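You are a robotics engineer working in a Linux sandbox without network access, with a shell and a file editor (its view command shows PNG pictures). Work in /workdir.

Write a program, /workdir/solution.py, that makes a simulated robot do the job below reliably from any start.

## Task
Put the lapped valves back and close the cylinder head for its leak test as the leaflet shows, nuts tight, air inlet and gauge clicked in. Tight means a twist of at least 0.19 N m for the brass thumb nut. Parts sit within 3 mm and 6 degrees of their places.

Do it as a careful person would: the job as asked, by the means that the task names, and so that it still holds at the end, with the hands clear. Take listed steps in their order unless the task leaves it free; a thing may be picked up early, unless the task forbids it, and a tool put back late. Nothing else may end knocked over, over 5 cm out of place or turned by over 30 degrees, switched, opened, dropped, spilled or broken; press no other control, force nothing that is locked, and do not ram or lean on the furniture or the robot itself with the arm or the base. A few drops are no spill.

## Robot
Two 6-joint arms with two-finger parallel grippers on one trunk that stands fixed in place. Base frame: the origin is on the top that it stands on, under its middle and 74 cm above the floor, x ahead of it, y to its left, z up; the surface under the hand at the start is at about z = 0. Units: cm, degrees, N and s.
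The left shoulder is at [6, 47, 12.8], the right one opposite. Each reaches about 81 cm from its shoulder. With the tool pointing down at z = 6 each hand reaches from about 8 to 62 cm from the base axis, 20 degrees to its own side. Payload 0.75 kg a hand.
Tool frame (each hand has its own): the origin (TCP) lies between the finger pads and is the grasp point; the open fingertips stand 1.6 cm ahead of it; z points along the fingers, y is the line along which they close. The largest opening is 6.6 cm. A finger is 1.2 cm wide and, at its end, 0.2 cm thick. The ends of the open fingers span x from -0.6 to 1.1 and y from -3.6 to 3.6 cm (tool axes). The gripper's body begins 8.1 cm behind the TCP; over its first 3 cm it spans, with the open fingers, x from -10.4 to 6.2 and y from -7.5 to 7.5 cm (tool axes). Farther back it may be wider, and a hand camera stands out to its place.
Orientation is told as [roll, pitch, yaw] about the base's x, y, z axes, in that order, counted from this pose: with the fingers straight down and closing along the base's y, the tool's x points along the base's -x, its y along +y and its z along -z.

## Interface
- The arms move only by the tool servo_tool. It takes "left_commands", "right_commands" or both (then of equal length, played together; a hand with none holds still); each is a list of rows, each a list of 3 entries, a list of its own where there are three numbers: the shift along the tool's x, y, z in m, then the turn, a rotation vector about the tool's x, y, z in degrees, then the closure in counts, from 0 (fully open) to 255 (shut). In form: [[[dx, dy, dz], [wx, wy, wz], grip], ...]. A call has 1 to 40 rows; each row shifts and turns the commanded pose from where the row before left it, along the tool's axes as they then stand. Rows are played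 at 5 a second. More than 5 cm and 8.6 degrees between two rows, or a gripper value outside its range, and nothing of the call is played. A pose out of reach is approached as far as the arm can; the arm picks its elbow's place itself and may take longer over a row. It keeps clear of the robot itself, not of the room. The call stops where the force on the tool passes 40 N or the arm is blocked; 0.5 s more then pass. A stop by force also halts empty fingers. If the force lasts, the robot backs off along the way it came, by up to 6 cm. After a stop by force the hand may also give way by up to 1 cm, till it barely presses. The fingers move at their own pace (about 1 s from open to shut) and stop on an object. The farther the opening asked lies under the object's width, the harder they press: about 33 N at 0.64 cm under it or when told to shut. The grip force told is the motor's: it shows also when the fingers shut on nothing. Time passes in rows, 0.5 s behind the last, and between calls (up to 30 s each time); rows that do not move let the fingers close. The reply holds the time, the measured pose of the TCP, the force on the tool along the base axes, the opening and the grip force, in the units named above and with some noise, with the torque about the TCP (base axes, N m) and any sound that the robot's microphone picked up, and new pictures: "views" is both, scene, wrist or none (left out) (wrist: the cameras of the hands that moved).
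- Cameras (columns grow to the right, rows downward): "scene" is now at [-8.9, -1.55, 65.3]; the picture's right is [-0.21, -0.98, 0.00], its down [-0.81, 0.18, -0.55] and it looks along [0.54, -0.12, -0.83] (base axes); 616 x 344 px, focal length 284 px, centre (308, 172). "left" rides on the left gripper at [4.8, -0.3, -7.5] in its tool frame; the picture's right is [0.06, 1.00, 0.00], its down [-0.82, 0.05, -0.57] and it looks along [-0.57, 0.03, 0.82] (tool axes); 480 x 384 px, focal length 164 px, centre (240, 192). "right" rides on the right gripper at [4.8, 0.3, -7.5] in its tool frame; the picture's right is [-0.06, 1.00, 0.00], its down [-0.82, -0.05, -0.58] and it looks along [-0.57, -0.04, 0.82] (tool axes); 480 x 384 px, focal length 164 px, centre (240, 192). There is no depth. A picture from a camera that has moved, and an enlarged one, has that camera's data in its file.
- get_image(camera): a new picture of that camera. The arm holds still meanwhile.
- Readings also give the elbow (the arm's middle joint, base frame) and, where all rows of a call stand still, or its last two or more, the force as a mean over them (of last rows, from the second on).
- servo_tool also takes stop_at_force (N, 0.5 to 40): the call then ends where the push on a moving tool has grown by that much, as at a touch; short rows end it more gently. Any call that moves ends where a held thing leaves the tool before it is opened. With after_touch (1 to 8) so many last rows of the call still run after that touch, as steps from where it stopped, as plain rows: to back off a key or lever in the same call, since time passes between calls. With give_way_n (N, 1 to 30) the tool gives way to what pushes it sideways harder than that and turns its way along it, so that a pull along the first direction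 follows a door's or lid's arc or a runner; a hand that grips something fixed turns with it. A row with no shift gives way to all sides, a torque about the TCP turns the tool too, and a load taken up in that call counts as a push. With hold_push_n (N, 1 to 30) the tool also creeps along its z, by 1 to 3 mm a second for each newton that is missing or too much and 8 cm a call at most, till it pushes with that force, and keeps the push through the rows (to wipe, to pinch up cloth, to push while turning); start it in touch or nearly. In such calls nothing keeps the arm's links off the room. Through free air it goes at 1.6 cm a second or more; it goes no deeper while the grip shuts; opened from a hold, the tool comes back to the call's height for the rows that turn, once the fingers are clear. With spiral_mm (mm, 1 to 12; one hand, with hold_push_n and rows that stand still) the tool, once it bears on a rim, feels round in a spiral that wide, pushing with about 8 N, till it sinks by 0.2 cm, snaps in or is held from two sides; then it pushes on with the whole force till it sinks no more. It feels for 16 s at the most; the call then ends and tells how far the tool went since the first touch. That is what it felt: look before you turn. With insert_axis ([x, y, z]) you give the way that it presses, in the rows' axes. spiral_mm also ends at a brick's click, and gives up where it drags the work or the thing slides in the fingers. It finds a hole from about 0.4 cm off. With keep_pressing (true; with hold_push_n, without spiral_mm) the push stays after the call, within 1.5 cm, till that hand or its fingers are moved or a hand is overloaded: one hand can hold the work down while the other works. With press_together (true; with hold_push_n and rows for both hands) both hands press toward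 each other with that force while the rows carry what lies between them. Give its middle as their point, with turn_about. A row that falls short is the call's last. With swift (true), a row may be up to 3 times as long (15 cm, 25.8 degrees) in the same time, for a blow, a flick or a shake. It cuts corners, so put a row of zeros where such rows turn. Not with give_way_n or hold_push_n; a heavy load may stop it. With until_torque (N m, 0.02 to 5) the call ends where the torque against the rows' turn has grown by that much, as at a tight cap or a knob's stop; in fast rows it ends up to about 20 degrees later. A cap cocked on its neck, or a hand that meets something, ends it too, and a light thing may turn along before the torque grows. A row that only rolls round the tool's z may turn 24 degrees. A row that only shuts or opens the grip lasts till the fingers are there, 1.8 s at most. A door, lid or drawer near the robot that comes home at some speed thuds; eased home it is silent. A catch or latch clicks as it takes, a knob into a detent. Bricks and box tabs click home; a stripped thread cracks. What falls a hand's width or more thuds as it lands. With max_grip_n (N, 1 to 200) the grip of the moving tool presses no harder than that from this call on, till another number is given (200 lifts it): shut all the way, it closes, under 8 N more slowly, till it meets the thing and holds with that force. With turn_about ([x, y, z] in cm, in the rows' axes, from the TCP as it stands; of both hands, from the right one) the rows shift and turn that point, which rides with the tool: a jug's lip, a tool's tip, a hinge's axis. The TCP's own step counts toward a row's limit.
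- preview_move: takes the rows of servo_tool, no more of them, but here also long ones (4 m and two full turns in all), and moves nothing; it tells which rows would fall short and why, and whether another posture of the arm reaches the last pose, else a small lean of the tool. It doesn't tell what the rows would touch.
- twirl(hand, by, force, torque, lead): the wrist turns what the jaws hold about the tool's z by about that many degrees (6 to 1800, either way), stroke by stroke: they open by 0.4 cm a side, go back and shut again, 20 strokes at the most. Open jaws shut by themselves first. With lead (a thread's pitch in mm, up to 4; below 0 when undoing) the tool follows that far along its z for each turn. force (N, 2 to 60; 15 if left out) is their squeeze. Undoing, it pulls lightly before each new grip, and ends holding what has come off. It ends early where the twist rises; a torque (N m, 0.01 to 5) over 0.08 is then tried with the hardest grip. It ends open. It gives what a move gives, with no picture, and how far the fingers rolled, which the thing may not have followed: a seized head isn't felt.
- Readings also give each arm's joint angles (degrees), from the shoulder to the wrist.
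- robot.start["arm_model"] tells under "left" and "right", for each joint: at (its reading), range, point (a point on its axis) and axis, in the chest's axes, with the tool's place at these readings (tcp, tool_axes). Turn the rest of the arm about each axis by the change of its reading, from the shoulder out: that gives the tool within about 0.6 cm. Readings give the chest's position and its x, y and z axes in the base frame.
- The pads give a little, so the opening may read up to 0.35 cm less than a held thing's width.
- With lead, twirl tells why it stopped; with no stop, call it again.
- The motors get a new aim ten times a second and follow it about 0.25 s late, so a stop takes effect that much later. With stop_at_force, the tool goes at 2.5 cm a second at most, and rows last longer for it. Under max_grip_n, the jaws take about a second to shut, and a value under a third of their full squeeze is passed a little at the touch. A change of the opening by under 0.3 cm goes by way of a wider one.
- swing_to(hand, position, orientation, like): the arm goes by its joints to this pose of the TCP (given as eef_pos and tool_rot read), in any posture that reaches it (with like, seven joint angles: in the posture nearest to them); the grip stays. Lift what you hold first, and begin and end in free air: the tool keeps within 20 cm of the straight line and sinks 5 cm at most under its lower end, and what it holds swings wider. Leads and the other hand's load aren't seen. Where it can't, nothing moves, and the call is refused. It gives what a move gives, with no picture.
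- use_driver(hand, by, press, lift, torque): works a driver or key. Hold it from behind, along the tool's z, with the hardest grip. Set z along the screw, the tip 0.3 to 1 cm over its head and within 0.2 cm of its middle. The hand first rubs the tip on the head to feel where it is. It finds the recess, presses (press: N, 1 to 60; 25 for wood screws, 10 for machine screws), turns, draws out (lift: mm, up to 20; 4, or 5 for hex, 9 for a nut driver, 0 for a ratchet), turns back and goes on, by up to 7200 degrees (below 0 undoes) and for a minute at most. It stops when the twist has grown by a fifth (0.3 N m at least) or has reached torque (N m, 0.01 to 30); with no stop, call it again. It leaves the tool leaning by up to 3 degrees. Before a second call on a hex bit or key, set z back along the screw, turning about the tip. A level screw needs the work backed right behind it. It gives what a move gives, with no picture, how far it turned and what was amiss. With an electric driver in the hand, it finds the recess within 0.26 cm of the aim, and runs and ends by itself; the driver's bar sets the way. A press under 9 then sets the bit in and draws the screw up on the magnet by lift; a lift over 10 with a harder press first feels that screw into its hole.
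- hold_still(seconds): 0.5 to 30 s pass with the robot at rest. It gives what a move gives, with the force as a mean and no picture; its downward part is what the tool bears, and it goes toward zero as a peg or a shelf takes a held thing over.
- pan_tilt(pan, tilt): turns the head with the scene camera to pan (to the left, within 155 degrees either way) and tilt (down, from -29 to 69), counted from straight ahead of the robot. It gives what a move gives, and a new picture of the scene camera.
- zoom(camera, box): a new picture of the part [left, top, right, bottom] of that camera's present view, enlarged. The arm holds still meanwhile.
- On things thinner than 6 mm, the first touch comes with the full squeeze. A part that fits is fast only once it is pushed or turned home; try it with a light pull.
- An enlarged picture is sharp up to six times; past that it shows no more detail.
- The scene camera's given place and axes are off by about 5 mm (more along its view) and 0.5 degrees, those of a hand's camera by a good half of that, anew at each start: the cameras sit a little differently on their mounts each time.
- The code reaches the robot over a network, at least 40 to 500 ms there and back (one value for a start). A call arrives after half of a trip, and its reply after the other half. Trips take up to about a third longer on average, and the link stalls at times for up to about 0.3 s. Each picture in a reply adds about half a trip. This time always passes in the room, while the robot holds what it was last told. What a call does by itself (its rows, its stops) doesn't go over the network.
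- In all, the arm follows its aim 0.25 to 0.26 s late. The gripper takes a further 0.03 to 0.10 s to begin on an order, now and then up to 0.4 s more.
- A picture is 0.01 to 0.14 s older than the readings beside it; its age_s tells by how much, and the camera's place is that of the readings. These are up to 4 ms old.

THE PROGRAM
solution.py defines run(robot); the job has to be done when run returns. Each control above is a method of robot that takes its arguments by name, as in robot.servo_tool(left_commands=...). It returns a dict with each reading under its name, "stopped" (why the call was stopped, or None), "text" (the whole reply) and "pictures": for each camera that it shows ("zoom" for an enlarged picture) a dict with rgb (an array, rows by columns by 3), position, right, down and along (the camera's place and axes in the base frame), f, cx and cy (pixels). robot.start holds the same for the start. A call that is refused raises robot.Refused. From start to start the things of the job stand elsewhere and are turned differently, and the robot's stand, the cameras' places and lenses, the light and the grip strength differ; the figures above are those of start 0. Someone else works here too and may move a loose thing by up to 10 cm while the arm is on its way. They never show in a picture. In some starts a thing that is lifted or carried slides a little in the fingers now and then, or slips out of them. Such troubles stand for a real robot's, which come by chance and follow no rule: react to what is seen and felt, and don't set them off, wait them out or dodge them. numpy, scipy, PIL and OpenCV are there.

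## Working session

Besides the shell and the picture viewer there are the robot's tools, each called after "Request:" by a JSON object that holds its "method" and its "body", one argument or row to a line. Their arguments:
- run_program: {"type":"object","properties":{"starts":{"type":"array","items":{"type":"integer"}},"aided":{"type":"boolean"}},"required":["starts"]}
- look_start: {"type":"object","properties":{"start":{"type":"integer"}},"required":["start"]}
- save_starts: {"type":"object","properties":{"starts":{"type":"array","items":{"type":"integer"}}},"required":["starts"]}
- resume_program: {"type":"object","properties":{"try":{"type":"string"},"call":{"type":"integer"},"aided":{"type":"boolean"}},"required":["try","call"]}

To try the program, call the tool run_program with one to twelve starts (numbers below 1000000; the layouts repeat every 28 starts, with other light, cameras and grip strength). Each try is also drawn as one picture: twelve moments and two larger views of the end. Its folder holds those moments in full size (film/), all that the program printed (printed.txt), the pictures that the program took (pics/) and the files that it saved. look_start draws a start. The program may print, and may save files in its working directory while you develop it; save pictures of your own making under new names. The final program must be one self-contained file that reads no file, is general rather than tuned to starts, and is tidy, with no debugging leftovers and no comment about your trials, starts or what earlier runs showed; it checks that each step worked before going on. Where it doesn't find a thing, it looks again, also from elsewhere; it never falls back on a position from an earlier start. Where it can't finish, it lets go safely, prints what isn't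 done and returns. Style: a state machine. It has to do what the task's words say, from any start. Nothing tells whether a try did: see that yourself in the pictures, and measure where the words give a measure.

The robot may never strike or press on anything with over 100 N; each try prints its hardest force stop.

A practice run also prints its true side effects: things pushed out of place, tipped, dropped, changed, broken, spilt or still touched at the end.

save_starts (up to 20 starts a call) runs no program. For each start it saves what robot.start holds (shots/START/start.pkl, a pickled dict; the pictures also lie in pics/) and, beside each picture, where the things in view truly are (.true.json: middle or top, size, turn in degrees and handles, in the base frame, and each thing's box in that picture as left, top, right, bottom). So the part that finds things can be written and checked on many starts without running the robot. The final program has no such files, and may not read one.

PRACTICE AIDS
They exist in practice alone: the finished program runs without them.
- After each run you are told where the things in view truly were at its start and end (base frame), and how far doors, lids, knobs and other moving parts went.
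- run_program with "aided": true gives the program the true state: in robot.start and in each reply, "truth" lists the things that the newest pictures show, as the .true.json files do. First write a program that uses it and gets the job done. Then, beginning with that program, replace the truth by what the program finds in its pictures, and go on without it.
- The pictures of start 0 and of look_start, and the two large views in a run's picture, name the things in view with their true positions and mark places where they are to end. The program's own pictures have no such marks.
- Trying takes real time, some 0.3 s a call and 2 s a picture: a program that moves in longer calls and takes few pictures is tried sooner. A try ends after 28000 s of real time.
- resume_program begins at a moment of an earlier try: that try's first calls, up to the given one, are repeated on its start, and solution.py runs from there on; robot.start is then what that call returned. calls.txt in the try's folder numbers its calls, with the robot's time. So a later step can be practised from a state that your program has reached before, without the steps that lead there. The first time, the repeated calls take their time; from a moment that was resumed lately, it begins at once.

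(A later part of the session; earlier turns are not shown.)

```bash
cd /workdir && wc -l src/*.py && ls dev
```

```text
    92 src/10_geometry.py
   254 src/20_arm.py
   192 src/30_edges.py
   170 src/35_shapes.py
    77 src/40_models.py
    49 src/45_gripper.py
   153 src/50_kinds.py
   195 src/55_bench.py
   142 src/60_sight.py
    98 src/65_survey.py
   229 src/70_find.py
   163 src/75_close.py
   189 src/80_plan.py
   385 src/90_job.py
  2388 total
arm0.py
b.sh
base0.py
cases.py
dbg.py
dm.py
e0.pkl
e1.py
e10.py
e11.py
e12.py
e13.py
e2.py
e3.py
e31.py
e32.py
e33.py
e4.py
e5.py
e6.py
e7.py
e8.py
e9.py
ed.py
head.pkl
headfit.py
heads.pkl
kin0.py
lg.sh
lib.py
logv.py
m1.py
m10.py
m11.py
m12.py
m13.py
m14.py
m15.py
m16.py
m17.py
m18.py
m19.py
m2.py
m20.py
m3.py
m4.py
m5.py
m6.py
m7.py
m8.py
m9.py
mm.py
mon.sh
mont.py
n1.py
n2.py
n3.py
n4.py
p1.py
p2.py
p3.py
p4.py
p5.py
p6.py
p7.py
plate.pkl
q1.py
q2.py
q3.py
q4.py
q5.py
q6.py
q7.py
r1.py
r2.py
r3.py
r4.py
r5.py
rec.py
recl.py
s1.py
s2.py
s3.py
s4.py
s5.py
s6.py
s7.py
s8.py
sk.py
src_ctx3
src_ctx4
src_ctx5
src_ctx6
truth.py
tt.py
x.sh
```

```bash
cd /workdir && cat src/90_job.py
```

```text
# --------------------------------------------------------------------------------------------
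# The job, as a state machine
# --------------------------------------------------------------------------------------------

SURVEY_ANGLES = [(-18, 54), (-34, 50), (0, 50)]
MOST_ROUNDS, MOST_TROUBLES = 45, 8
OFFSETS = [(0, 0), (0, 0), (0.11, 0), (-0.11, 0), (0, 0.11), (0, -0.11)]
STROKE_END, NUT_OPEN, NUT_SOFT, NUT_FINGERTIPS = 160, 3.0, 2.0, 2.3
SEATED_TWIST, TIGHT_TWIST, AIMED_TWIST = 0.15, 0.27, 0.32

State = enum.Enum("State", "SURVEY CALIBRATE CHOOSE SEARCH APPROACH GRASP CARRY SET_DOWN INSERT SCREW TIGHTEN "
                           "CLICK RELEASE VERIFY RECOVER FINISH END")


class Job:
    """Each state is a method that does one step, checks it, and returns the next state."""

    def __init__(self, robot):
        self.robot, self.bench, self.dice = robot, Bench(), np.random.default_rng(1)
        self.hands = [Hand(robot, "right"), Hand(robot, "left")]
        self.hand, self.todo = self.hands[0], list(SEATS)
        self.plan = self.load = self.target = self.release_height = None
        self.rounds = self.troubles = self.misses = self.strokes = 0
        self.on_stud = self.at_seat = False

    def run(self):
        state = State.SURVEY
        while state is not State.END:
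            try:
                state = getattr(self, state.name.lower())()
            except Exception as trouble:
                print(f"{state.name.lower()}: {trouble}")
                self.troubles += 1
                self.hand.wariness += 0.15 * ("out of reach" in str(trouble))
                giving_up = self.troubles > MOST_TROUBLES or self.bench.head is None
                state = State.END if state is State.FINISH else State.FINISH if giving_up else State.RECOVER
        print("Not done: " + ", ".join(seat.name for seat in self.todo) if self.todo else "All parts are fitted.")

    # ---- Helpers

    def go(self, q):
        margin = UNCALIBRATED * (self.hand.white is None)
        self.hand.follow(route(self.hand, q, self.bench.obstacles(margin=margin), self.load))

    def park(self):
        self.hand.grip = 0
        if np.abs(self.hand.q - PARKED[self.hand.side]).max() > 5:
            self.go(PARKED[self.hand.side])

    def use(self, hand):
        if hand is not self.hand:
            self.park()
            self.hand = hand

    def holding(self):
        return self.load is not None and self.hand.gap > 0.5 * self.plan.hold.width - 0.05

    def check_load(self):
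        if not self.holding():
            raise Interrupted(f"the {self.load.kind.name} has left the fingers")

    def height(self):
        """How far the load's foot is above its place."""
        return apply(self.hand.tool, self.load.pose[:3, 3])[2] - self.target[2, 3]

    def off_centre(self):
        """How far the load's foot is to one side of its place."""
        return np.linalg.norm((apply(self.hand.tool, self.load.pose[:3, 3]) - self.target[:3, 3])[:2])

    def clicked(self):
        return self.at_seat and self.load.kind in PLUGS and any(sound in self.hand.heard for sound in ("snap", "click"))

    def tool_for(self, offset):
        """The tool pose that has the load this far off its place; a round one keeps its spin."""
        place, now = shifted(self.target, offset), self.hand.tool @ self.load.pose
        if self.load.kind.round:
            place = pose(place[:3, 3], turn_between(now[:3, 2], place[:3, 2]) @ now[:3, :3])
        return place @ self.load.into

    def lower_to(self, height, offset=(0, 0)):
        self.hand.line(self.tool_for([*offset, height]), 0.5, learn=False)

    def forget(self, thing):
        """The thing is not where it was taken to be: look round there next."""
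        self.bench.loose.remove(thing)
        self.bench.mistakes.append(thing)
        if thing.merit > 0.45:
            self.bench.lose(thing.middle, 12)
        else:
            self.bench.suspect(thing.middle, 8, 0.3)
        return State.SEARCH

    # ---- Finding out where things are

    def survey(self):
        for hand in self.hands:
            hand.follow(between(hand.q, PARKED[hand.side], 6))
        found = any(survey_scene(self.robot, self.bench, pan, tilt) for pan, tilt in SURVEY_ANGLES)
        return State.CALIBRATE if found else State.FINISH

    def calibrate(self):
        calibration, first = Calibration(self.hand, self.bench), self.hand is self.hands[0]
        if calibration.run() or calibration.run():
            return State.SEARCH if first else State.CHOOSE
        if first:
            return State.FINISH
        self.hands.remove(self.hand)
        return State.CHOOSE

    def search(self):
        self.use(self.hands[0])
        look_over(self.hand, self.bench, self.bench.most_doubtful(), self.dice)
        return State.CHOOSE

    def choose(self):
        """Pick the part for the next seat, the hand for it and the hold."""
        self.rounds += 1
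        if not self.todo or self.rounds > MOST_ROUNDS:
            return State.FINISH
        if self.hands[0].white is None:
            return State.CALIBRATE
        seats = [seat for seat in self.todo if seat is self.todo[0] or seat.kind in VALVES]
        options = [(thing, seat) for seat in seats for thing in self.bench.candidates(seat.kind)
                   if thing.merit > (0.36 if thing.near or self.rounds > 3 else 0.44)]
        plans = [direct_plan(self.hands, thing, seat, self.bench.head, self.bench.obstacles(thing), 2 * DETOUR)
                 for thing, seat in options]
        self.plan = cheapest(plans) or cheapest(plan_for(self.hands, thing, seat, self.bench) for thing, seat in options)
        self.plan = self.plan or cheapest(clearing_plan(self.hands, thing, self.bench) for thing, _ in options
                                          if thing.near and thing.merit > 0.42)
        if self.plan is None:
            for thing, _ in options:
                thing.merit *= 0.8
                self.bench.suspect(thing.middle, 6, 3 * (self.rounds % 3 == 1))
            return State.SEARCH
        self.use(self.plan.hand)
        return State.APPROACH if self.hand.white is not None else State.CALIBRATE

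    # ---- Taking a part

    def approach(self):
        """Bring the open fingers round the part, looking at it twice on the way."""
        hand, bench, thing, hold = self.hand, self.bench, self.plan.thing, self.plan.hold
        hand.grip = 0
        self.go(hand.joints_for(backed(thing.pose @ hold.tool, LOOK_BACK)))
        view, seen = see_part(hand, bench, thing)
        if seen is None:
            return self.forget(thing)
        planned = take_cost(hand, thing, hold, bench.obstacles(thing))
        as_expected = seen.kind is thing.kind and angle_between(seen.pose[:3, 2], thing.pose[:3, 2]) < 12
        bench.correct(thing, seen)
        if not as_expected or take_cost(hand, thing, hold, bench.obstacles(thing)) > planned + 2:
            return State.CHOOSE
        hand.grip = counts(open_gap(hold.width))
        jutting = FINGER_END - apply(inverse(hold.tool), thing.kind.corners)[:, 2].min()
        hand.reach(backed(thing.pose @ hold.tool, np.clip(jutting + 0.8, 2.0, 3.2)), 0.3)
        if not see_part_again(hand, bench, thing, view):
            hand.line(backed(hand.tool, 3))
            return self.forget(thing)
        hand.reach(thing.pose @ hold.tool, 0.3, 1.2)
        if difference(hand.tool, thing.pose @ hold.tool)[2] > 0.4 * hold.depth:
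            hand.line(thing.pose @ hold.tool)
        return State.GRASP

    def grasp(self):
        hand, thing, hold = self.hand, self.plan.thing, self.plan.hold
        hand.set_gap(0)
        for seat in self.todo:
            if thing.kind in VALVES and seat.kind in VALVES and abs(hand.gap + 0.15 - seat.kind.grips[0][2]) < 0.12:
                self.plan.seat = seat if self.plan.seat in SEATS else self.plan.seat
                thing.kind, hold.width = seat.kind, seat.kind.grips[0][2]
        if not -min(0.42, 0.6 * hold.width) < hand.gap - hold.width < 0.15:
            hand.set_gap(open_gap(hold.width))
            hand.line(backed(hand.tool, 4))
            thing.fumbles += 1
            return State.CHOOSE if thing.fumbles < 3 else self.forget(thing)
        inside = inverse(hand.tool) @ thing.pose
        self.load = Thing(thing.kind, shifted(inside, -EY * apply(inside, hold.centre)[1]))
        self.bench.loose.remove(thing)
        self.misses = 0
        on_head = thing.middle[2] > TALLEST_PART
        hand.line(shifted(hand.tool, 4.5 * EZ) if on_head else lifted(hand.tool), 1.2, learn=False)
        self.check_load()
        see_load(hand, self.load, hold)
        return State.CARRY

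    def carry(self):
        """Bring the part over its seat, and measure both."""
        hand, bench, load, plan = self.hand, self.bench, self.load, self.plan
        place, self.at_seat = bench.head @ plan.seat.pose, False
        cost, spin, self.release_height = best_fitting(hand, plan.seat, load.into, plan.hold.width, bench.head,
                                                       bench.obstacles())
        if plan.seat in SEATS and (cost > BARRED + 4 or self.misses >= len(OFFSETS)):
            plan.seat = way_station(bench, hand, load, plan.hold.width)
            return State.CARRY
        tool = place @ flat(0, 0, 0, spin) @ load.into
        tool = shifted(tool, EZ * plan.seat.look)
        aside = 8 * tool[:3, 1] + 0.5 * EZ if plan.seat.kind is PLATES and plan.seat in SEATS else 0 * EZ
        aside = max((aside, aside * [-1, -1, 1]), key=lambda shift: min(joint_margin(hand.joints_for(shifted(tool, shift))), 12))
        self.go(hand.joints_for(shifted(tool, aside)))
        self.check_load()
        see_load(hand, load, plan.hold)
        if plan.seat not in SEATS:
            self.target = place
            return State.SET_DOWN
        _, head = see_head(hand, bench, Thing(load.kind, hand.tool @ load.pose))
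        self.target = head @ bench.place_of(plan.seat)
        if aside.any():
            hand.line(tool)
        return State.INSERT

    def set_down(self):
        """Put the part on the bench, to take it again with a better hold."""
        hand, load = self.hand, self.load
        self.lower_to(-0.15)
        hand.set_gap(open_gap(self.plan.hold.width))
        self.bench.loose.append(Thing(load.kind, shifted(hand.tool @ load.pose, -EZ * self.height()), 0.9, True))
        self.load = None
        hand.line(backed(hand.tool, 4), 1.5)
        return State.CHOOSE

    # ---- Fitting it

    def insert(self):
        """Line the part up and feel whether it goes in; if not, lift it and try a little to one side."""
        hand, load, seat = self.hand, self.load, self.plan.seat
        foot, offset = load.pose[:3, 3], OFFSETS[self.misses]
        self.at_seat, hand.heard = True, ""
        hand.reach(self.tool_for([*offset, seat.hover]), 0.35, 1.2)
        hand.trim(foot, self.target[:3, 3] + [*offset, seat.entry], 0.09 if load.kind in VALVES else 0.045)
        self.check_load()
        for push in (self.height() - seat.entry + 0.6, 0.4):
            hand.sink(foot, push)
            if self.off_centre() > 0.45:
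                break
            if self.height() < seat.entry - (0.22 if load.kind is NUTS else 0.35):
                return State.SCREW if load.kind is NUTS else State.CLICK if load.kind in PLUGS else State.RELEASE
        return self.miss()

    def miss(self):
        self.misses += 1
        self.hand.line(self.tool_for([0, 0, self.plan.seat.look]), 1.0, learn=False)
        return State.CARRY

    def screw(self):
        """Run the nut down in strokes of the wrist, with a grip so soft that it slips at the seat."""
        hand = self.hand
        if not self.on_stud:
            self.on_stud, self.load, self.strokes, self.misses = True, None, 0, 0
            hand.roll(min(STROKE_END - hand.q[5], 200), 0)
        while self.strokes < 10:
            self.regrip_nut()
            self.strokes += 1
            try:
                hand.roll(STROKE_END - hand.command[5], NUT_SOFT, until_torque=SEATED_TWIST)
            except Interrupted as stop:
                if "torque" not in str(stop):
                    raise
                return State.TIGHTEN
            if hand.gap < NUT_SOFT + 0.1:
                self.on_stud = False
                return State.RELEASE
            if hand.twist > SEATED_TWIST + 0.05:
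                return State.TIGHTEN
        return State.TIGHTEN

    def regrip_nut(self):
        """Let the nut go, wind the wrist back and centre it over the stud."""
        hand = self.hand
        hand.roll(-STROKE_END - hand.command[5], NUT_OPEN, learn=True)
        centred = pose(self.target[:3, 3] + EZ * (NUT_FINGERTIPS + FINGER_END),
                       turn_between(hand.tool[:3, 2], -EZ) @ hand.tool[:3, :3])
        error = difference(hand.tool, centred)
        if np.linalg.norm(error[:2]) > 0.6:
            hand.reach(shifted(centred, 2.5 * EZ), 0.2)
        if np.linalg.norm(error[:2]) > 0.13 or abs(error[2]) > 0.2 or np.linalg.norm(error[3:]) > 1.5:
            hand.line(centred)

    def tighten(self):
        """Turn on in small steps with the hardest grip till the twist is enough.

        Where the pads slip over the knurl the twist rises and falls, so its peak is what counts.
        """
        hand, peak = self.hand, 0.0
        if hand.q[5] > STROKE_END - 35 or self.misses:
            self.regrip_nut()
        start = hand.tool[:3, 3]
        for _ in range(10):
            hand.roll(3.5, 0)
            if hand.twist > max(peak, TIGHT_TWIST) - 0.03:
                again = [self.robot.hold_still(seconds=0.5)[hand.side + "_torque"][2] for _ in range(3)]
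                peak = max(peak, np.mean(again + [hand.twist]))
            if peak > AIMED_TWIST or np.linalg.norm(hand.tool[:3, 3] - start) > 0.35:
                break
        self.misses += 1
        if peak > (AIMED_TWIST if self.misses < 2 else TIGHT_TWIST):
            self.on_stud = False
            return State.RELEASE
        self.strokes = min(self.strokes, 8)
        return State.FINISH if self.misses > 5 else State.TIGHTEN if peak > 0 else State.SCREW

    def click(self):
        """Push the part home till its catch is heard."""
        for height in (0.2, -0.3, -0.6, -0.9, -1.2):
            self.lower_to(height)
            if self.clicked():
                return State.RELEASE
        return self.miss()

    def release(self):
        hand = self.hand
        if self.load is not None and self.load.kind not in PLUGS:
            self.lower_to(self.release_height - 0.15 * (self.load.kind is PLATES))
            if self.height() > self.release_height + 0.45:
                self.lower_to(self.release_height - 0.3)
            if self.height() > self.release_height + 0.45 or self.off_centre() > 0.45:
                return self.miss()
        self.load, self.misses = None, 0
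        hand.set_gap(min(self.plan.hold.width + 0.7, FULL_GAP))
        hand.line(shifted(backed(hand.tool, 2.5), EZ * 1.5), 1.5, learn=False)
        return State.VERIFY

    def verify(self):
        """Look whether the part sits in its place; before giving it up, look from other sides."""
        hand, bench, seat = self.hand, self.bench, self.plan.seat
        place, kind = bench.place_of(seat), seat.kind
        if self.misses or kind is DOWELS:
            step_aside(hand, bench, 70 * (0, 1, -1)[self.misses % 3])
        placed, share = see_fitted(hand, bench, kind, place, seat.entry + 0.4)
        seen, seated = share > seat.evidence, placed[2, 3] - place[2, 3] < (1.4 if kind is SEALS else 0.3)
        if not (seen and seated) and self.misses < 2:
            self.misses += 1
            return State.VERIFY
        self.misses = 0
        if seen and not seated and kind is NUTS:
            self.on_stud, self.strokes = True, 0
            return State.SCREW
        self.at_seat = False
        if not seen:
            bench.lose(bench.head[:3, 3], 18)
        elif not seated:
            bench.loose.append(Thing(kind, bench.head @ placed, 1.5, True))
        else:
            bench.fitted.append(Thing(kind, place if kind.round else flat(*placed[:2, 3], place[2, 3], heading(placed[:, 0]))))
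            bench.name_valves()
            self.todo.remove(seat)
            self.rounds = self.troubles = 0
            print(f"Fitted: {seat.name}")
        return State.CHOOSE

    # ---- Trouble, and the end

    def recover(self):
        """Get clear after a move that was stopped, and go on from what the hand then holds."""
        hand = self.hand
        hand.note(self.robot.hold_still(seconds=0.5), False)
        if self.on_stud:
            return State.SCREW
        if self.holding() and self.clicked():
            return State.RELEASE
        if self.holding():
            self.misses += 1
            hand.line(shifted(hand.tool, 1.5 * EZ), learn=False)
            return State.CARRY
        if self.load is not None and not self.at_seat:
            self.bench.lose(hand.tool[:3, 3], 11)
        self.load, self.misses = None, 0
        hand.set_gap(open_gap(max(hand.gap, 0)))
        hand.line(lifted(hand.tool), learn=False)
        return State.VERIFY if self.at_seat else State.CHOOSE

    def finish(self):
        """Lay down whatever is still held, and take the hands clear."""
        if self.holding():
            self.plan.seat = way_station(self.bench, self.hand, self.load, self.plan.hold.width)
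            self.carry()
            self.set_down()
        if self.bench.head is not None:
            self.load = None
            self.hand.set_gap(open_gap(max(self.hand.gap, 0)))
            self.park()
        return State.END


def run(robot):
    Job(robot).run()
```

```bash
cd /workdir && cat src/80_plan.py src/55_bench.py
```

```text
# --------------------------------------------------------------------------------------------
# Planning: which hand takes a thing, and how, so that it can also put it in its place
# --------------------------------------------------------------------------------------------


class Seat:
    """A place for a part, in the head's frame.

    heights, over that place: where the hand looks before it goes in, where the part is lined up,
    where it first meets what guides it, and the highest and lowest at which it is let go.
    leans: the least, best and greatest lean of the hand from the part's axis.
    evidence: the share of the part's edges that must show when it is there.
    """

    def __init__(self, name, kind, placed, heights, leans, pad=PAD_MIDDLE, grips=None):
        self.name, self.kind, self.pose, self.leans, self.pad, self.grips = name, kind, placed, leans, pad, grips
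        self.look, self.hover, self.entry, self.highest, self.lowest = heights
        self.evidence = 0.3 if kind in (DOWELS, NUTS, *PLUGS) else 0.5

    def holds(self, thing):
        leans = [lean for lean in np.arange(-135, 136, 7.5) if self.leans[0] <= lean <= self.leans[2]]
        yield from self.kind.holds(thing.pose, leans, self.pad, self.grips)
        if self not in SEATS:
            yield from self.kind.end_holds(thing.pose, self.pad)

    def lean_cost(self, hold):
        if self.leans[1] is None:
            return 0
        foot_hidden = self.kind is GAUGES and 15 <= hold.lean <= 45
        return min(((hold.lean - self.leans[1]) / 25) ** 2, 2 + abs(hold.lean) / 60) + foot_hidden


VALVE_HEIGHTS, PORT_HEIGHTS = (8.0, 4.9, 4.0, 3.3, 2.1), (2.1, 1.5, 1.1, 0, 0)
SEATS = ([Seat("large valve", LARGE, pose([1.35, 0.3, -7.6]), VALVE_HEIGHTS, (35, 60, 100), grips=1),
          Seat("small valve", SMALL, pose([-1.25, 0.3, -7.6]), VALVE_HEIGHTS, (35, 60, 100), grips=1)]
         + [Seat(f"dowel {k + 1}", DOWELS, pose([x, y, -0.7]), (4.3, 3.7, 3.3, 2.4, 1.2), (-10, 18, 55))
            for k, (x, y) in enumerate(DOWEL_STUDS)]
         + [Seat("seal", SEALS, pose(), (3.65, 3.05, 2.6, 1.2, 0.6), (-30, 8, 50)),
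            Seat("plate", PLATES, pose([0, 0, 0.3]), (3.4, 2.8, 2.3, 0, 0), (-20, 0, 30))]
         + [Seat(f"thumb nut {k + 1}", NUTS, pose([x, y, 1.5]), (2.1, 1.5, 1.1, 0.7, 0.7), (0, 0, 0), 0.1, 1)
            for k, (x, y) in enumerate(STUDS)]
         + [Seat("air inlet", INLETS, pose([*PORTS[0], 2.0]), PORT_HEIGHTS, (-45, 5, 100)),
            Seat("gauge", GAUGES, pose([*PORTS[1], 2.0]), PORT_HEIGHTS, (-45, 0, 100))])
LOOK_BACK, BARRED, DETOUR = 6.0, 50.0, 4.0


class Plan:
    def __init__(self, cost, hand, thing, hold, seat):
        self.cost, self.hand, self.thing, self.hold, self.seat = cost, hand, thing, hold, seat


def cheapest(plans):
    return min((plan for plan in plans if plan is not None), key=lambda plan: plan.cost, default=None)


def backed(tool, distance):
    return tool @ pose([0, 0, -distance])


def lifted(tool):
    return shifted(backed(tool, 1.5), 0.7 * EZ)


def open_gap(width):
    return min(width + 1.4, FULL_GAP)


def passage_cost(hand, stops, obstacles):
    """What it costs to pass through these (tool pose, gap); over BARRED where that cannot be done."""
    joints = [hand.joints_for(tool) for tool, _ in stops]
    margin = min(joint_margin(q) for q in joints)
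    if margin < 3 or np.abs(np.diff(joints, axis=0)).max(initial=0) > 45:
        return BARRED + 3 + max(3 - margin, 0)
    free = 2.5
    for q, (tool, gap) in zip(joints, stops):
        free = min(free, obstacles.arm_clearance(hand, q, gap, floor=-0.35))
        if free < 0.12 or apply(tool, finger_points(gap))[:, 2].min() < 0.05:
            return BARRED + 2 + 10 * max(0.12 - free, 0)
    posture = (joints[0][3] / 110) ** 2 + (joints[0][5] / 220) ** 2 + 0.05 * max(45 - joints[0][2], 0)
    return 4 * max(0.7 - free, 0) + 0.2 * max(1.5 - free, 0) + 0.08 * max(15 - margin, 0) + posture


def take_cost(hand, thing, hold, obstacles):
    tool, gap = thing.pose @ hold.tool, open_gap(hold.width)
    if thing.kind.shape.distance(apply(hold.tool, finger_points(hold.width + 0.5))).min() < 0.08:
        return BARRED
    stops = [(tool, gap), (backed(tool, 1.5), gap), (backed(tool, 3.5), gap), (backed(tool, LOOK_BACK), FULL_GAP),
             (lifted(tool), hold.width)]
    return passage_cost(hand, stops, obstacles)


def best_fitting(hand, seat, grip, width, head, obstacles):
    """The cheapest way to seat a part that has the tool at pose grip: (cost, spin, height to let go at)."""
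    best = np.inf, 0, seat.highest
    for spin in range(0, 360, 15) if seat.kind.round else (0,):
        tool = head @ seat.pose @ flat(0, 0, 0, spin) @ grip
        askew = 6 * tool[2, 1] ** 2
        for height in np.arange(seat.lowest, seat.highest + 0.01, 0.3):
            low = shifted(tool, EZ * height)
            stops = [(low, min(width + 0.7, FULL_GAP)), (shifted(tool, EZ * seat.entry), width),
                     (shifted(tool, EZ * (seat.look + 1)), width), (backed(low, 2), min(width + 0.7, FULL_GAP))]
            extra = askew + 0.7 * (height - seat.lowest)
            if extra >= best[0]:
                break
            best = min(best, (passage_cost(hand, stops, obstacles) + extra, spin, height))
    return best


def direct_plan(hands, thing, seat, head, obstacles, bound=BARRED):
    """The cheapest plan under a bound that takes the thing straight to a seat, or None."""
    best, fittings = None, {}
    options = [(hold.cost + seat.lean_cost(hold) + 2 * (hand.side == "left"), hand, hold)
               for hold in seat.holds(thing) for hand in hands]
    for cost, hand, hold in sorted(options, key=lambda option: option[0]):
        if cost + min([fitting for fitting in fittings.values() if best] or [0]) >= bound:
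            break
        key = hand.side, hold.style if thing.kind.round else id(hold)
        if cost + fittings.get(key, 0) < bound:
            cost += take_cost(hand, thing, hold, obstacles)
            if cost < bound and key not in fittings:
                fittings[key] = best_fitting(hand, seat, hold.tool, hold.width, head, obstacles)[0]
            if cost + fittings.get(key, 0) < bound:
                bound = cost + fittings[key]
                best = Plan(bound, hand, thing, hold, seat)
    return best


def free_spot(bench, kind, side, obstacles):
    """A spot of bare bench top in front of the robot, handy for that side's arm and for the right one."""
    spots = np.array([[x, y, 1.0] for x in np.arange(9, 19, 1.5) for y in np.arange(-30, 12, 1.5)])
    room = np.min([thing.distance(spots) for thing in obstacles.things + ROBOT_FEET], 0) - kind.radius
    headroom = np.min([thing.distance(spots + 8 * EZ) for thing in (obstacles.things[0], ROBOT_FEET[2])], 0)
    reach = [np.linalg.norm((spots - SHOULDERS[arm])[:, :2], axis=1) for arm in (side, "right")]
    return spots[np.argmax(np.minimum(room, 4) + 0.4 * np.minimum(headroom, 13)
                           - 0.2 * sum(np.maximum(np.abs(r - 38) - 10, 0) for r in reach))] * [1, 1, 0]


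def bench_seat(bench, kind, placed):
    return Seat("bench", kind, inverse(bench.head) @ placed, (2.0, 1.0, 0, 0, 0), (-135, None, 135))


def way_station(bench, hand, load, width):
    """The handiest place on the bench to lay down what a hand holds."""
    kind, obstacles = load.kind, bench.obstacles()
    spot = free_spot(bench, kind, hand.side, obstacles)
    seats = [bench_seat(bench, kind, flat(*spot, angle) @ kind.lying(tilt))
             for tilt in kind.tilts if tilt in (0, 90) or kind in VALVES for angle in range(-135, 181, 45)]
    return min(seats, key=lambda seat: best_fitting(hand, seat, load.into, width, bench.head, obstacles)[0])


def stopovers(bench, thing, seat, hands, obstacles):
    """Places on the bench for a part on its way to a seat, each with what the rest of the way costs."""
    kind, found = thing.kind, []
    tilts = [tilt for tilt in kind.tilts if kind in VALVES or tilt == 0 or tilt == 90 and thing.tilt > 45]
    for hand, tilt in itertools.product(hands, tilts):
        spot = free_spot(bench, kind, hand.side, obstacles)
        for angle in (0,) if kind.round and tilt == 0 else range(-135, -44, 45) if kind.round else range(0, 360, 45):
            placed = flat(*spot, angle) @ kind.lying(tilt)
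            onward = direct_plan(hands[:1], Thing(kind, placed), seat, bench.head, obstacles, 12)
            helps = tilt == 90 and (thing.tilt > 120 or np.linalg.norm(thing.middle - spot) > 6)
            rest = onward.cost if onward else 12 if helps else None
            if rest is not None:
                found.append((rest, hand, bench_seat(bench, kind, placed)))
    return sorted(found, key=lambda entry: entry[0])


def detour(hands, thing, seat, bench, best=None):
    """The best plan that takes a thing to a handier place on the bench, if it beats the best one so far."""
    obstacles = bench.obstacles(thing)
    for rest, hand, stop in stopovers(bench, thing, seat, hands, obstacles):
        bound = (BARRED if best is None else best.cost) - rest - DETOUR
        plan = direct_plan([hand], thing, stop, bench.head, obstacles, bound)
        if plan is not None:
            plan.cost += rest + DETOUR
            best = plan
    return best


def plan_for(hands, thing, seat, bench):
    """The best first move that brings a thing toward a seat: straight there, or by way of the bench."""
    best = direct_plan(hands, thing, seat, bench.head, bench.obstacles(thing))
    return best if best is not None and best.cost < 2 * DETOUR else detour(hands, thing, seat, bench, best)


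def clearing_plan(hands, thing, bench):
    """A plan that takes a small part out of the way of this one, or None."""
    seats = {seat.kind: seat for seat in SEATS if seat.kind.round}
    return cheapest(detour(hands, other, seats[kind], bench) for kind in seats for other in bench.candidates(kind)
                    if other is not thing and other.merit > 0.45 and other.distance(thing.corners).min() < 3.5)
# --------------------------------------------------------------------------------------------
# The bench: what stands where, and ways for the arms between it
# --------------------------------------------------------------------------------------------

WORK_AREA = (-4.0, 61.0, -68.0, 38.0)
LEAFLET_FOOT, LEAFLET_SLOPE, LEAFLET_TOP = 54.6, 0.3, 27.5
UNSEEN_HEIGHT, TALLEST_PART, UNCALIBRATED = 6.5, 5.2, 2.5
ROBOT_FEET = [Thing(ARM_BASES, pose(at * [1, 1, 0])) for at in SHOULDERS.values()] + [Thing(MASTS, pose())]
ROBOT_BODIES = [Thing(SHOULDER_KIND, pose(at * [1, 1, 0])) for at in SHOULDERS.values()] + [Thing(MAST_FEET, pose())]
PARKED = {"right": np.array([-40, -22, 88, 0, 110, 0.0]), "left": np.array([25, -22, 88, 0, 110, 0.0])}


class Bench:
    """All that is known of the bench. Fitted things have their poses in the head's frame.

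    doubt tells for each of a grid of spots how likely an unknown part is to lie there;
    losses are the places round which a part has gone missing.
    """

    def __init__(self):
        self.head = None
        self.boards, self.loose, self.fitted, self.mistakes, self.losses = [], [], [], [], []
        self.leaflets = np.array(WORK_AREA[2:]), np.full(2, LEAFLET_FOOT)
        x, y = np.meshgrid(np.arange(-4, 58, 2.0), np.arange(-66, 36, 2.0))
        self.spots = np.stack([x, y, np.ones_like(x)], -1)
        self.doubt = np.ones_like(x)

    def fixed(self):
        """The head with all that is on it."""
        return ([Thing(CASTINGS, self.head)] + [Thing(STUDS_KIND, self.head @ pose([x, y, 0])) for x, y in STUDS]
                + [Thing(thing.kind, self.head @ thing.pose) for thing in self.fitted])

    def supports(self):
        """What a part may lie on, besides the bench top."""
        return self.boards + [Thing(BASE_PLATES, self.head)]

    def obstacles(self, without=None, margin=0.0):
        parts = [thing for kind in PARTS for thing in self.candidates(kind) if thing is not without]
        return Obstacles(self.fixed() + self.supports() + parts, self.leaflets, margin)

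    def assembly(self):
        return Group([HEAD] + [(thing.kind.shape, thing.pose) for thing in self.fitted if thing.kind not in VALVES],
                     [UNDER_DECK])

    def missing(self, kind):
        return kind.count - sum(thing.kind is kind for thing in self.fitted)

    def candidates(self, kind):
        """The likeliest loose things of a kind, no more than there can be."""
        things = sorted((thing for thing in self.loose if thing.kind is kind), key=lambda thing: -thing.merit)
        return things[:self.missing(kind)]

    def name_valves(self):
        """From afar the valves look alike: the likelier one keeps its name, the other gets the one left."""
        names = [kind for kind in VALVES if self.missing(kind)]
        for thing in sorted((t for t in self.loose if t.kind in VALVES), key=lambda t: -t.merit)[:len(names)]:
            thing.kind = thing.kind if thing.kind in names else names[0]
            names.remove(thing.kind)

    def correct(self, thing, seen):
        """Take over what a close look has found; the scene camera erred alike on the things round about."""
        shift = (seen.middle - thing.middle) * [1, 1, 0]
        if not thing.near and np.linalg.norm(shift) < 1.2:
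            for other in self.loose + self.boards:
                if not other.near and np.linalg.norm(other.middle - thing.middle) < 14:
                    other.move_to(shifted(other.pose, 0.8 * shift))
        thing.kind, thing.merit, thing.near = seen.kind, 0.5 + seen.merit, True
        thing.move_to(seen.pose)
        self.name_valves()

    def place_of(self, seat):
        """A seat's pose in the head's frame; the ports go with the plate as it has come to lie."""
        plates = [thing.pose for thing in self.fitted if thing.kind is PLATES and seat.kind in PLUGS]
        return shifted(plates[0], -EZ * plates[0][2, 3]) @ seat.pose if plates else seat.pose

    def support(self, point):
        """Height of the board under a point, or that of the bench top."""
        column = np.c_[np.tile(point[:2], (70, 1)), np.arange(70) * 0.05]
        return max([0.0] + [column[board.distance(column) < 0.02, 2].max(initial=0) for board in self.supports()])

    def solids(self):
        return [Thing(CASTINGS, self.head)] + ROBOT_BODIES

    def hides(self, points, eye):
        """Which points the head or the robot hides from an eye."""
        return np.any([solid.kind.shape.blocks(apply(solid.into, points), apply(solid.into, eye)) for solid in self.solids()], 0)

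    def possible(self, points):
        """Where a part may be: on this job's stretch of the bench or near a loss, and not inside anything."""
        x, y, z = points.T
        return (((x > 1) & (np.abs(y - self.head[1, 3]) < 39) | self.near_loss(points, 32))
                & (x < np.interp(y, *self.leaflets) + LEAFLET_SLOPE * z)
                & (np.min([solid.distance(points) for solid in self.solids()], 0) > 0))

    def near_loss(self, points, radius=20):
        return np.any([np.linalg.norm((points - at)[..., :2], axis=-1) < radius for at in self.losses], 0)

    def suspect(self, point, radius, weight):
        self.doubt += weight * (np.linalg.norm(self.spots[..., :2] - point[:2], axis=-1) < radius)

    def lose(self, point, radius):
        self.losses.append(point)
        self.suspect(point, radius, 2.0)
        self.suspect(point, 2.5 * radius, 0.3)

    def most_doubtful(self):
        """The middle of the stretch of bench where a look promises most."""
        spots = self.spots.reshape(-1, 3)
        possible = self.possible(spots)
        doubt = cv2.GaussianBlur(self.doubt * possible.reshape(self.doubt.shape), (0, 0), 2.5, borderType=cv2.BORDER_CONSTANT)
        return spots[np.argmax(doubt.ravel() * possible)] * [1, 1, 0]


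class Obstacles:
    """What the arms keep clear of, by an extra margin while an arm is not calibrated."""

    def __init__(self, things, leaflets, margin=0.0):
        self.things, self.leaflets, self.margin = things, leaflets, margin

    def leaflet_distance(self, points):
        x, y, z = points.T
        return corner_distance((np.interp(y, *self.leaflets) + LEAFLET_SLOPE * z - x) * 0.95, z - LEAFLET_TOP)

    def clearance(self, points, pads, floor=0.0):
        """Least distance from padded points to the bench top, the leaflets and the things; 2.5 at most."""
        least = min(2.5, (np.minimum(points[:, 2] - floor, self.leaflet_distance(points)) - pads).min())
        return nearest(points, pads, self.things, least)

    def arm_clearance(self, hand, q, gap, load=None, floor=0.0):
        """Clearance of an arm at these joint angles; load is a thing with its pose in the tool frame."""
        carried = np.zeros((0, 3)) if load is None else apply(load.pose, load.kind.skin)
        gripper, links = np.vstack([finger_points(gap), carried, HAND_POINTS]), hand.links(q)
        pads = np.r_[np.zeros(len(gripper) - len(HAND_POINTS)), np.full(len(HAND_POINTS), 0.4)]
        free = self.clearance(np.vstack([apply(hand.tool_at(q), gripper), links]),
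                              np.r_[pads, np.full(len(links), 3.5)] + self.margin, floor)
        return nearest(apply(forward(hand.side, q), gripper), pads + hand.wariness, ROBOT_FEET, free)


def nearest(points, pads, things, least):
    """Distance from padded points to the nearest of the things, if under least."""
    low, high = points.min(0) - pads.max(), points.max(0) + pads.max()
    for thing in things:
        reach = thing.kind.radius + least
        if np.linalg.norm(np.clip(thing.middle, low, high) - thing.middle) < reach:
            near = np.linalg.norm(points - thing.middle, axis=1) - pads < reach
            least = min(least, (thing.distance(points[near]) - pads[near]).min()) if near.any() else least
    return float(least)


def raised(hand, q, slant):
    """Joint angles on a way up, at first with a slant: straight while that is in reach, then by the shoulder."""
    way = [q]
    for k in range(12):
        tool = hand.tool_at(way[-1])
        onward = hand.joints_for(shifted(tool, 2 * unit(EZ + slant * (k < 4))))
        if joint_margin(onward) < min(4, joint_margin(q)) or np.abs(onward - way[-1]).max() > 12:
            out = np.linalg.norm((tool[:3, 3] - SHOULDERS[hand.side])[:2])
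            onward = way[-1] - np.eye(6)[1] * np.degrees(2.0 / max(out, 20))
        way.append(onward if overhang(onward) > 6 else way[-1])
    return way


def between(a, b, pace=4.0):
    """Joint angles from a to b, the tool going by about pace cm from one to the next."""
    sweep_length = np.abs(b - a) @ [0.8, 0.8, 0.6, 0.35, 0.35, 0.0]
    count = int(max(sweep_length * 0.7 / pace, np.abs(b - a)[3:].sum() / 7.5)) + 1
    return list(np.linspace(a, b, count + 1)[1:])


def route(hand, goal, obstacles, load=None):
    """A way in joint angles that rises, crosses over everything and comes down."""
    gap = hand.gap if load is not None else FULL_GAP

    def free(q, floor):
        return obstacles.arm_clearance(hand, q, gap, load, floor)

    def climb(q):
        back = -hand.tool_at(q)[:3, 2] * [1, 1, 0]
        ways = []
        for slant in [0 * EZ, back, 3 * back] + [0.7 * level(angle) for angle in range(0, 360, 60)]:
            way = raised(hand, q, slant)
            ways.append((min(free(p, -9) + 0.1 * k for k, p in enumerate(way[1:9])) - 0.3 * np.linalg.norm(slant), way))
            if ways[-1][0] > 0.8:
                break
        way = max(ways, key=lambda entry: entry[0])[1]
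        return way, next((k for k, p in enumerate(way) if free(p, UNSEEN_HEIGHT) > 1.2), len(way) - 1)

    (up, first), (down, last) = climb(hand.q), climb(goal)
    for more in (0, 1, 2, 4, 6, 9, 12):
        a, b = min(first + more, len(up) - 1), min(last + more, len(down) - 1)
        if all(free(q, UNSEEN_HEIGHT - 1) > 1.0 for q in between(up[a], down[b], 2.5)):
            return up[1:a + 1] + between(up[a], down[b]) + down[:b][::-1]
    a, b = min(first + 3, len(up) - 1), min(last + 3, len(down) - 1)
    stops = [up[a]] + [np.r_[q[0], -25, 85, 0, 100, q[5]] for q in (hand.q, goal)] + [down[b]]
    return up[1:a + 1] + [q for start, end in zip(stops, stops[1:]) for q in between(start, end)] + down[:b][::-1]
```

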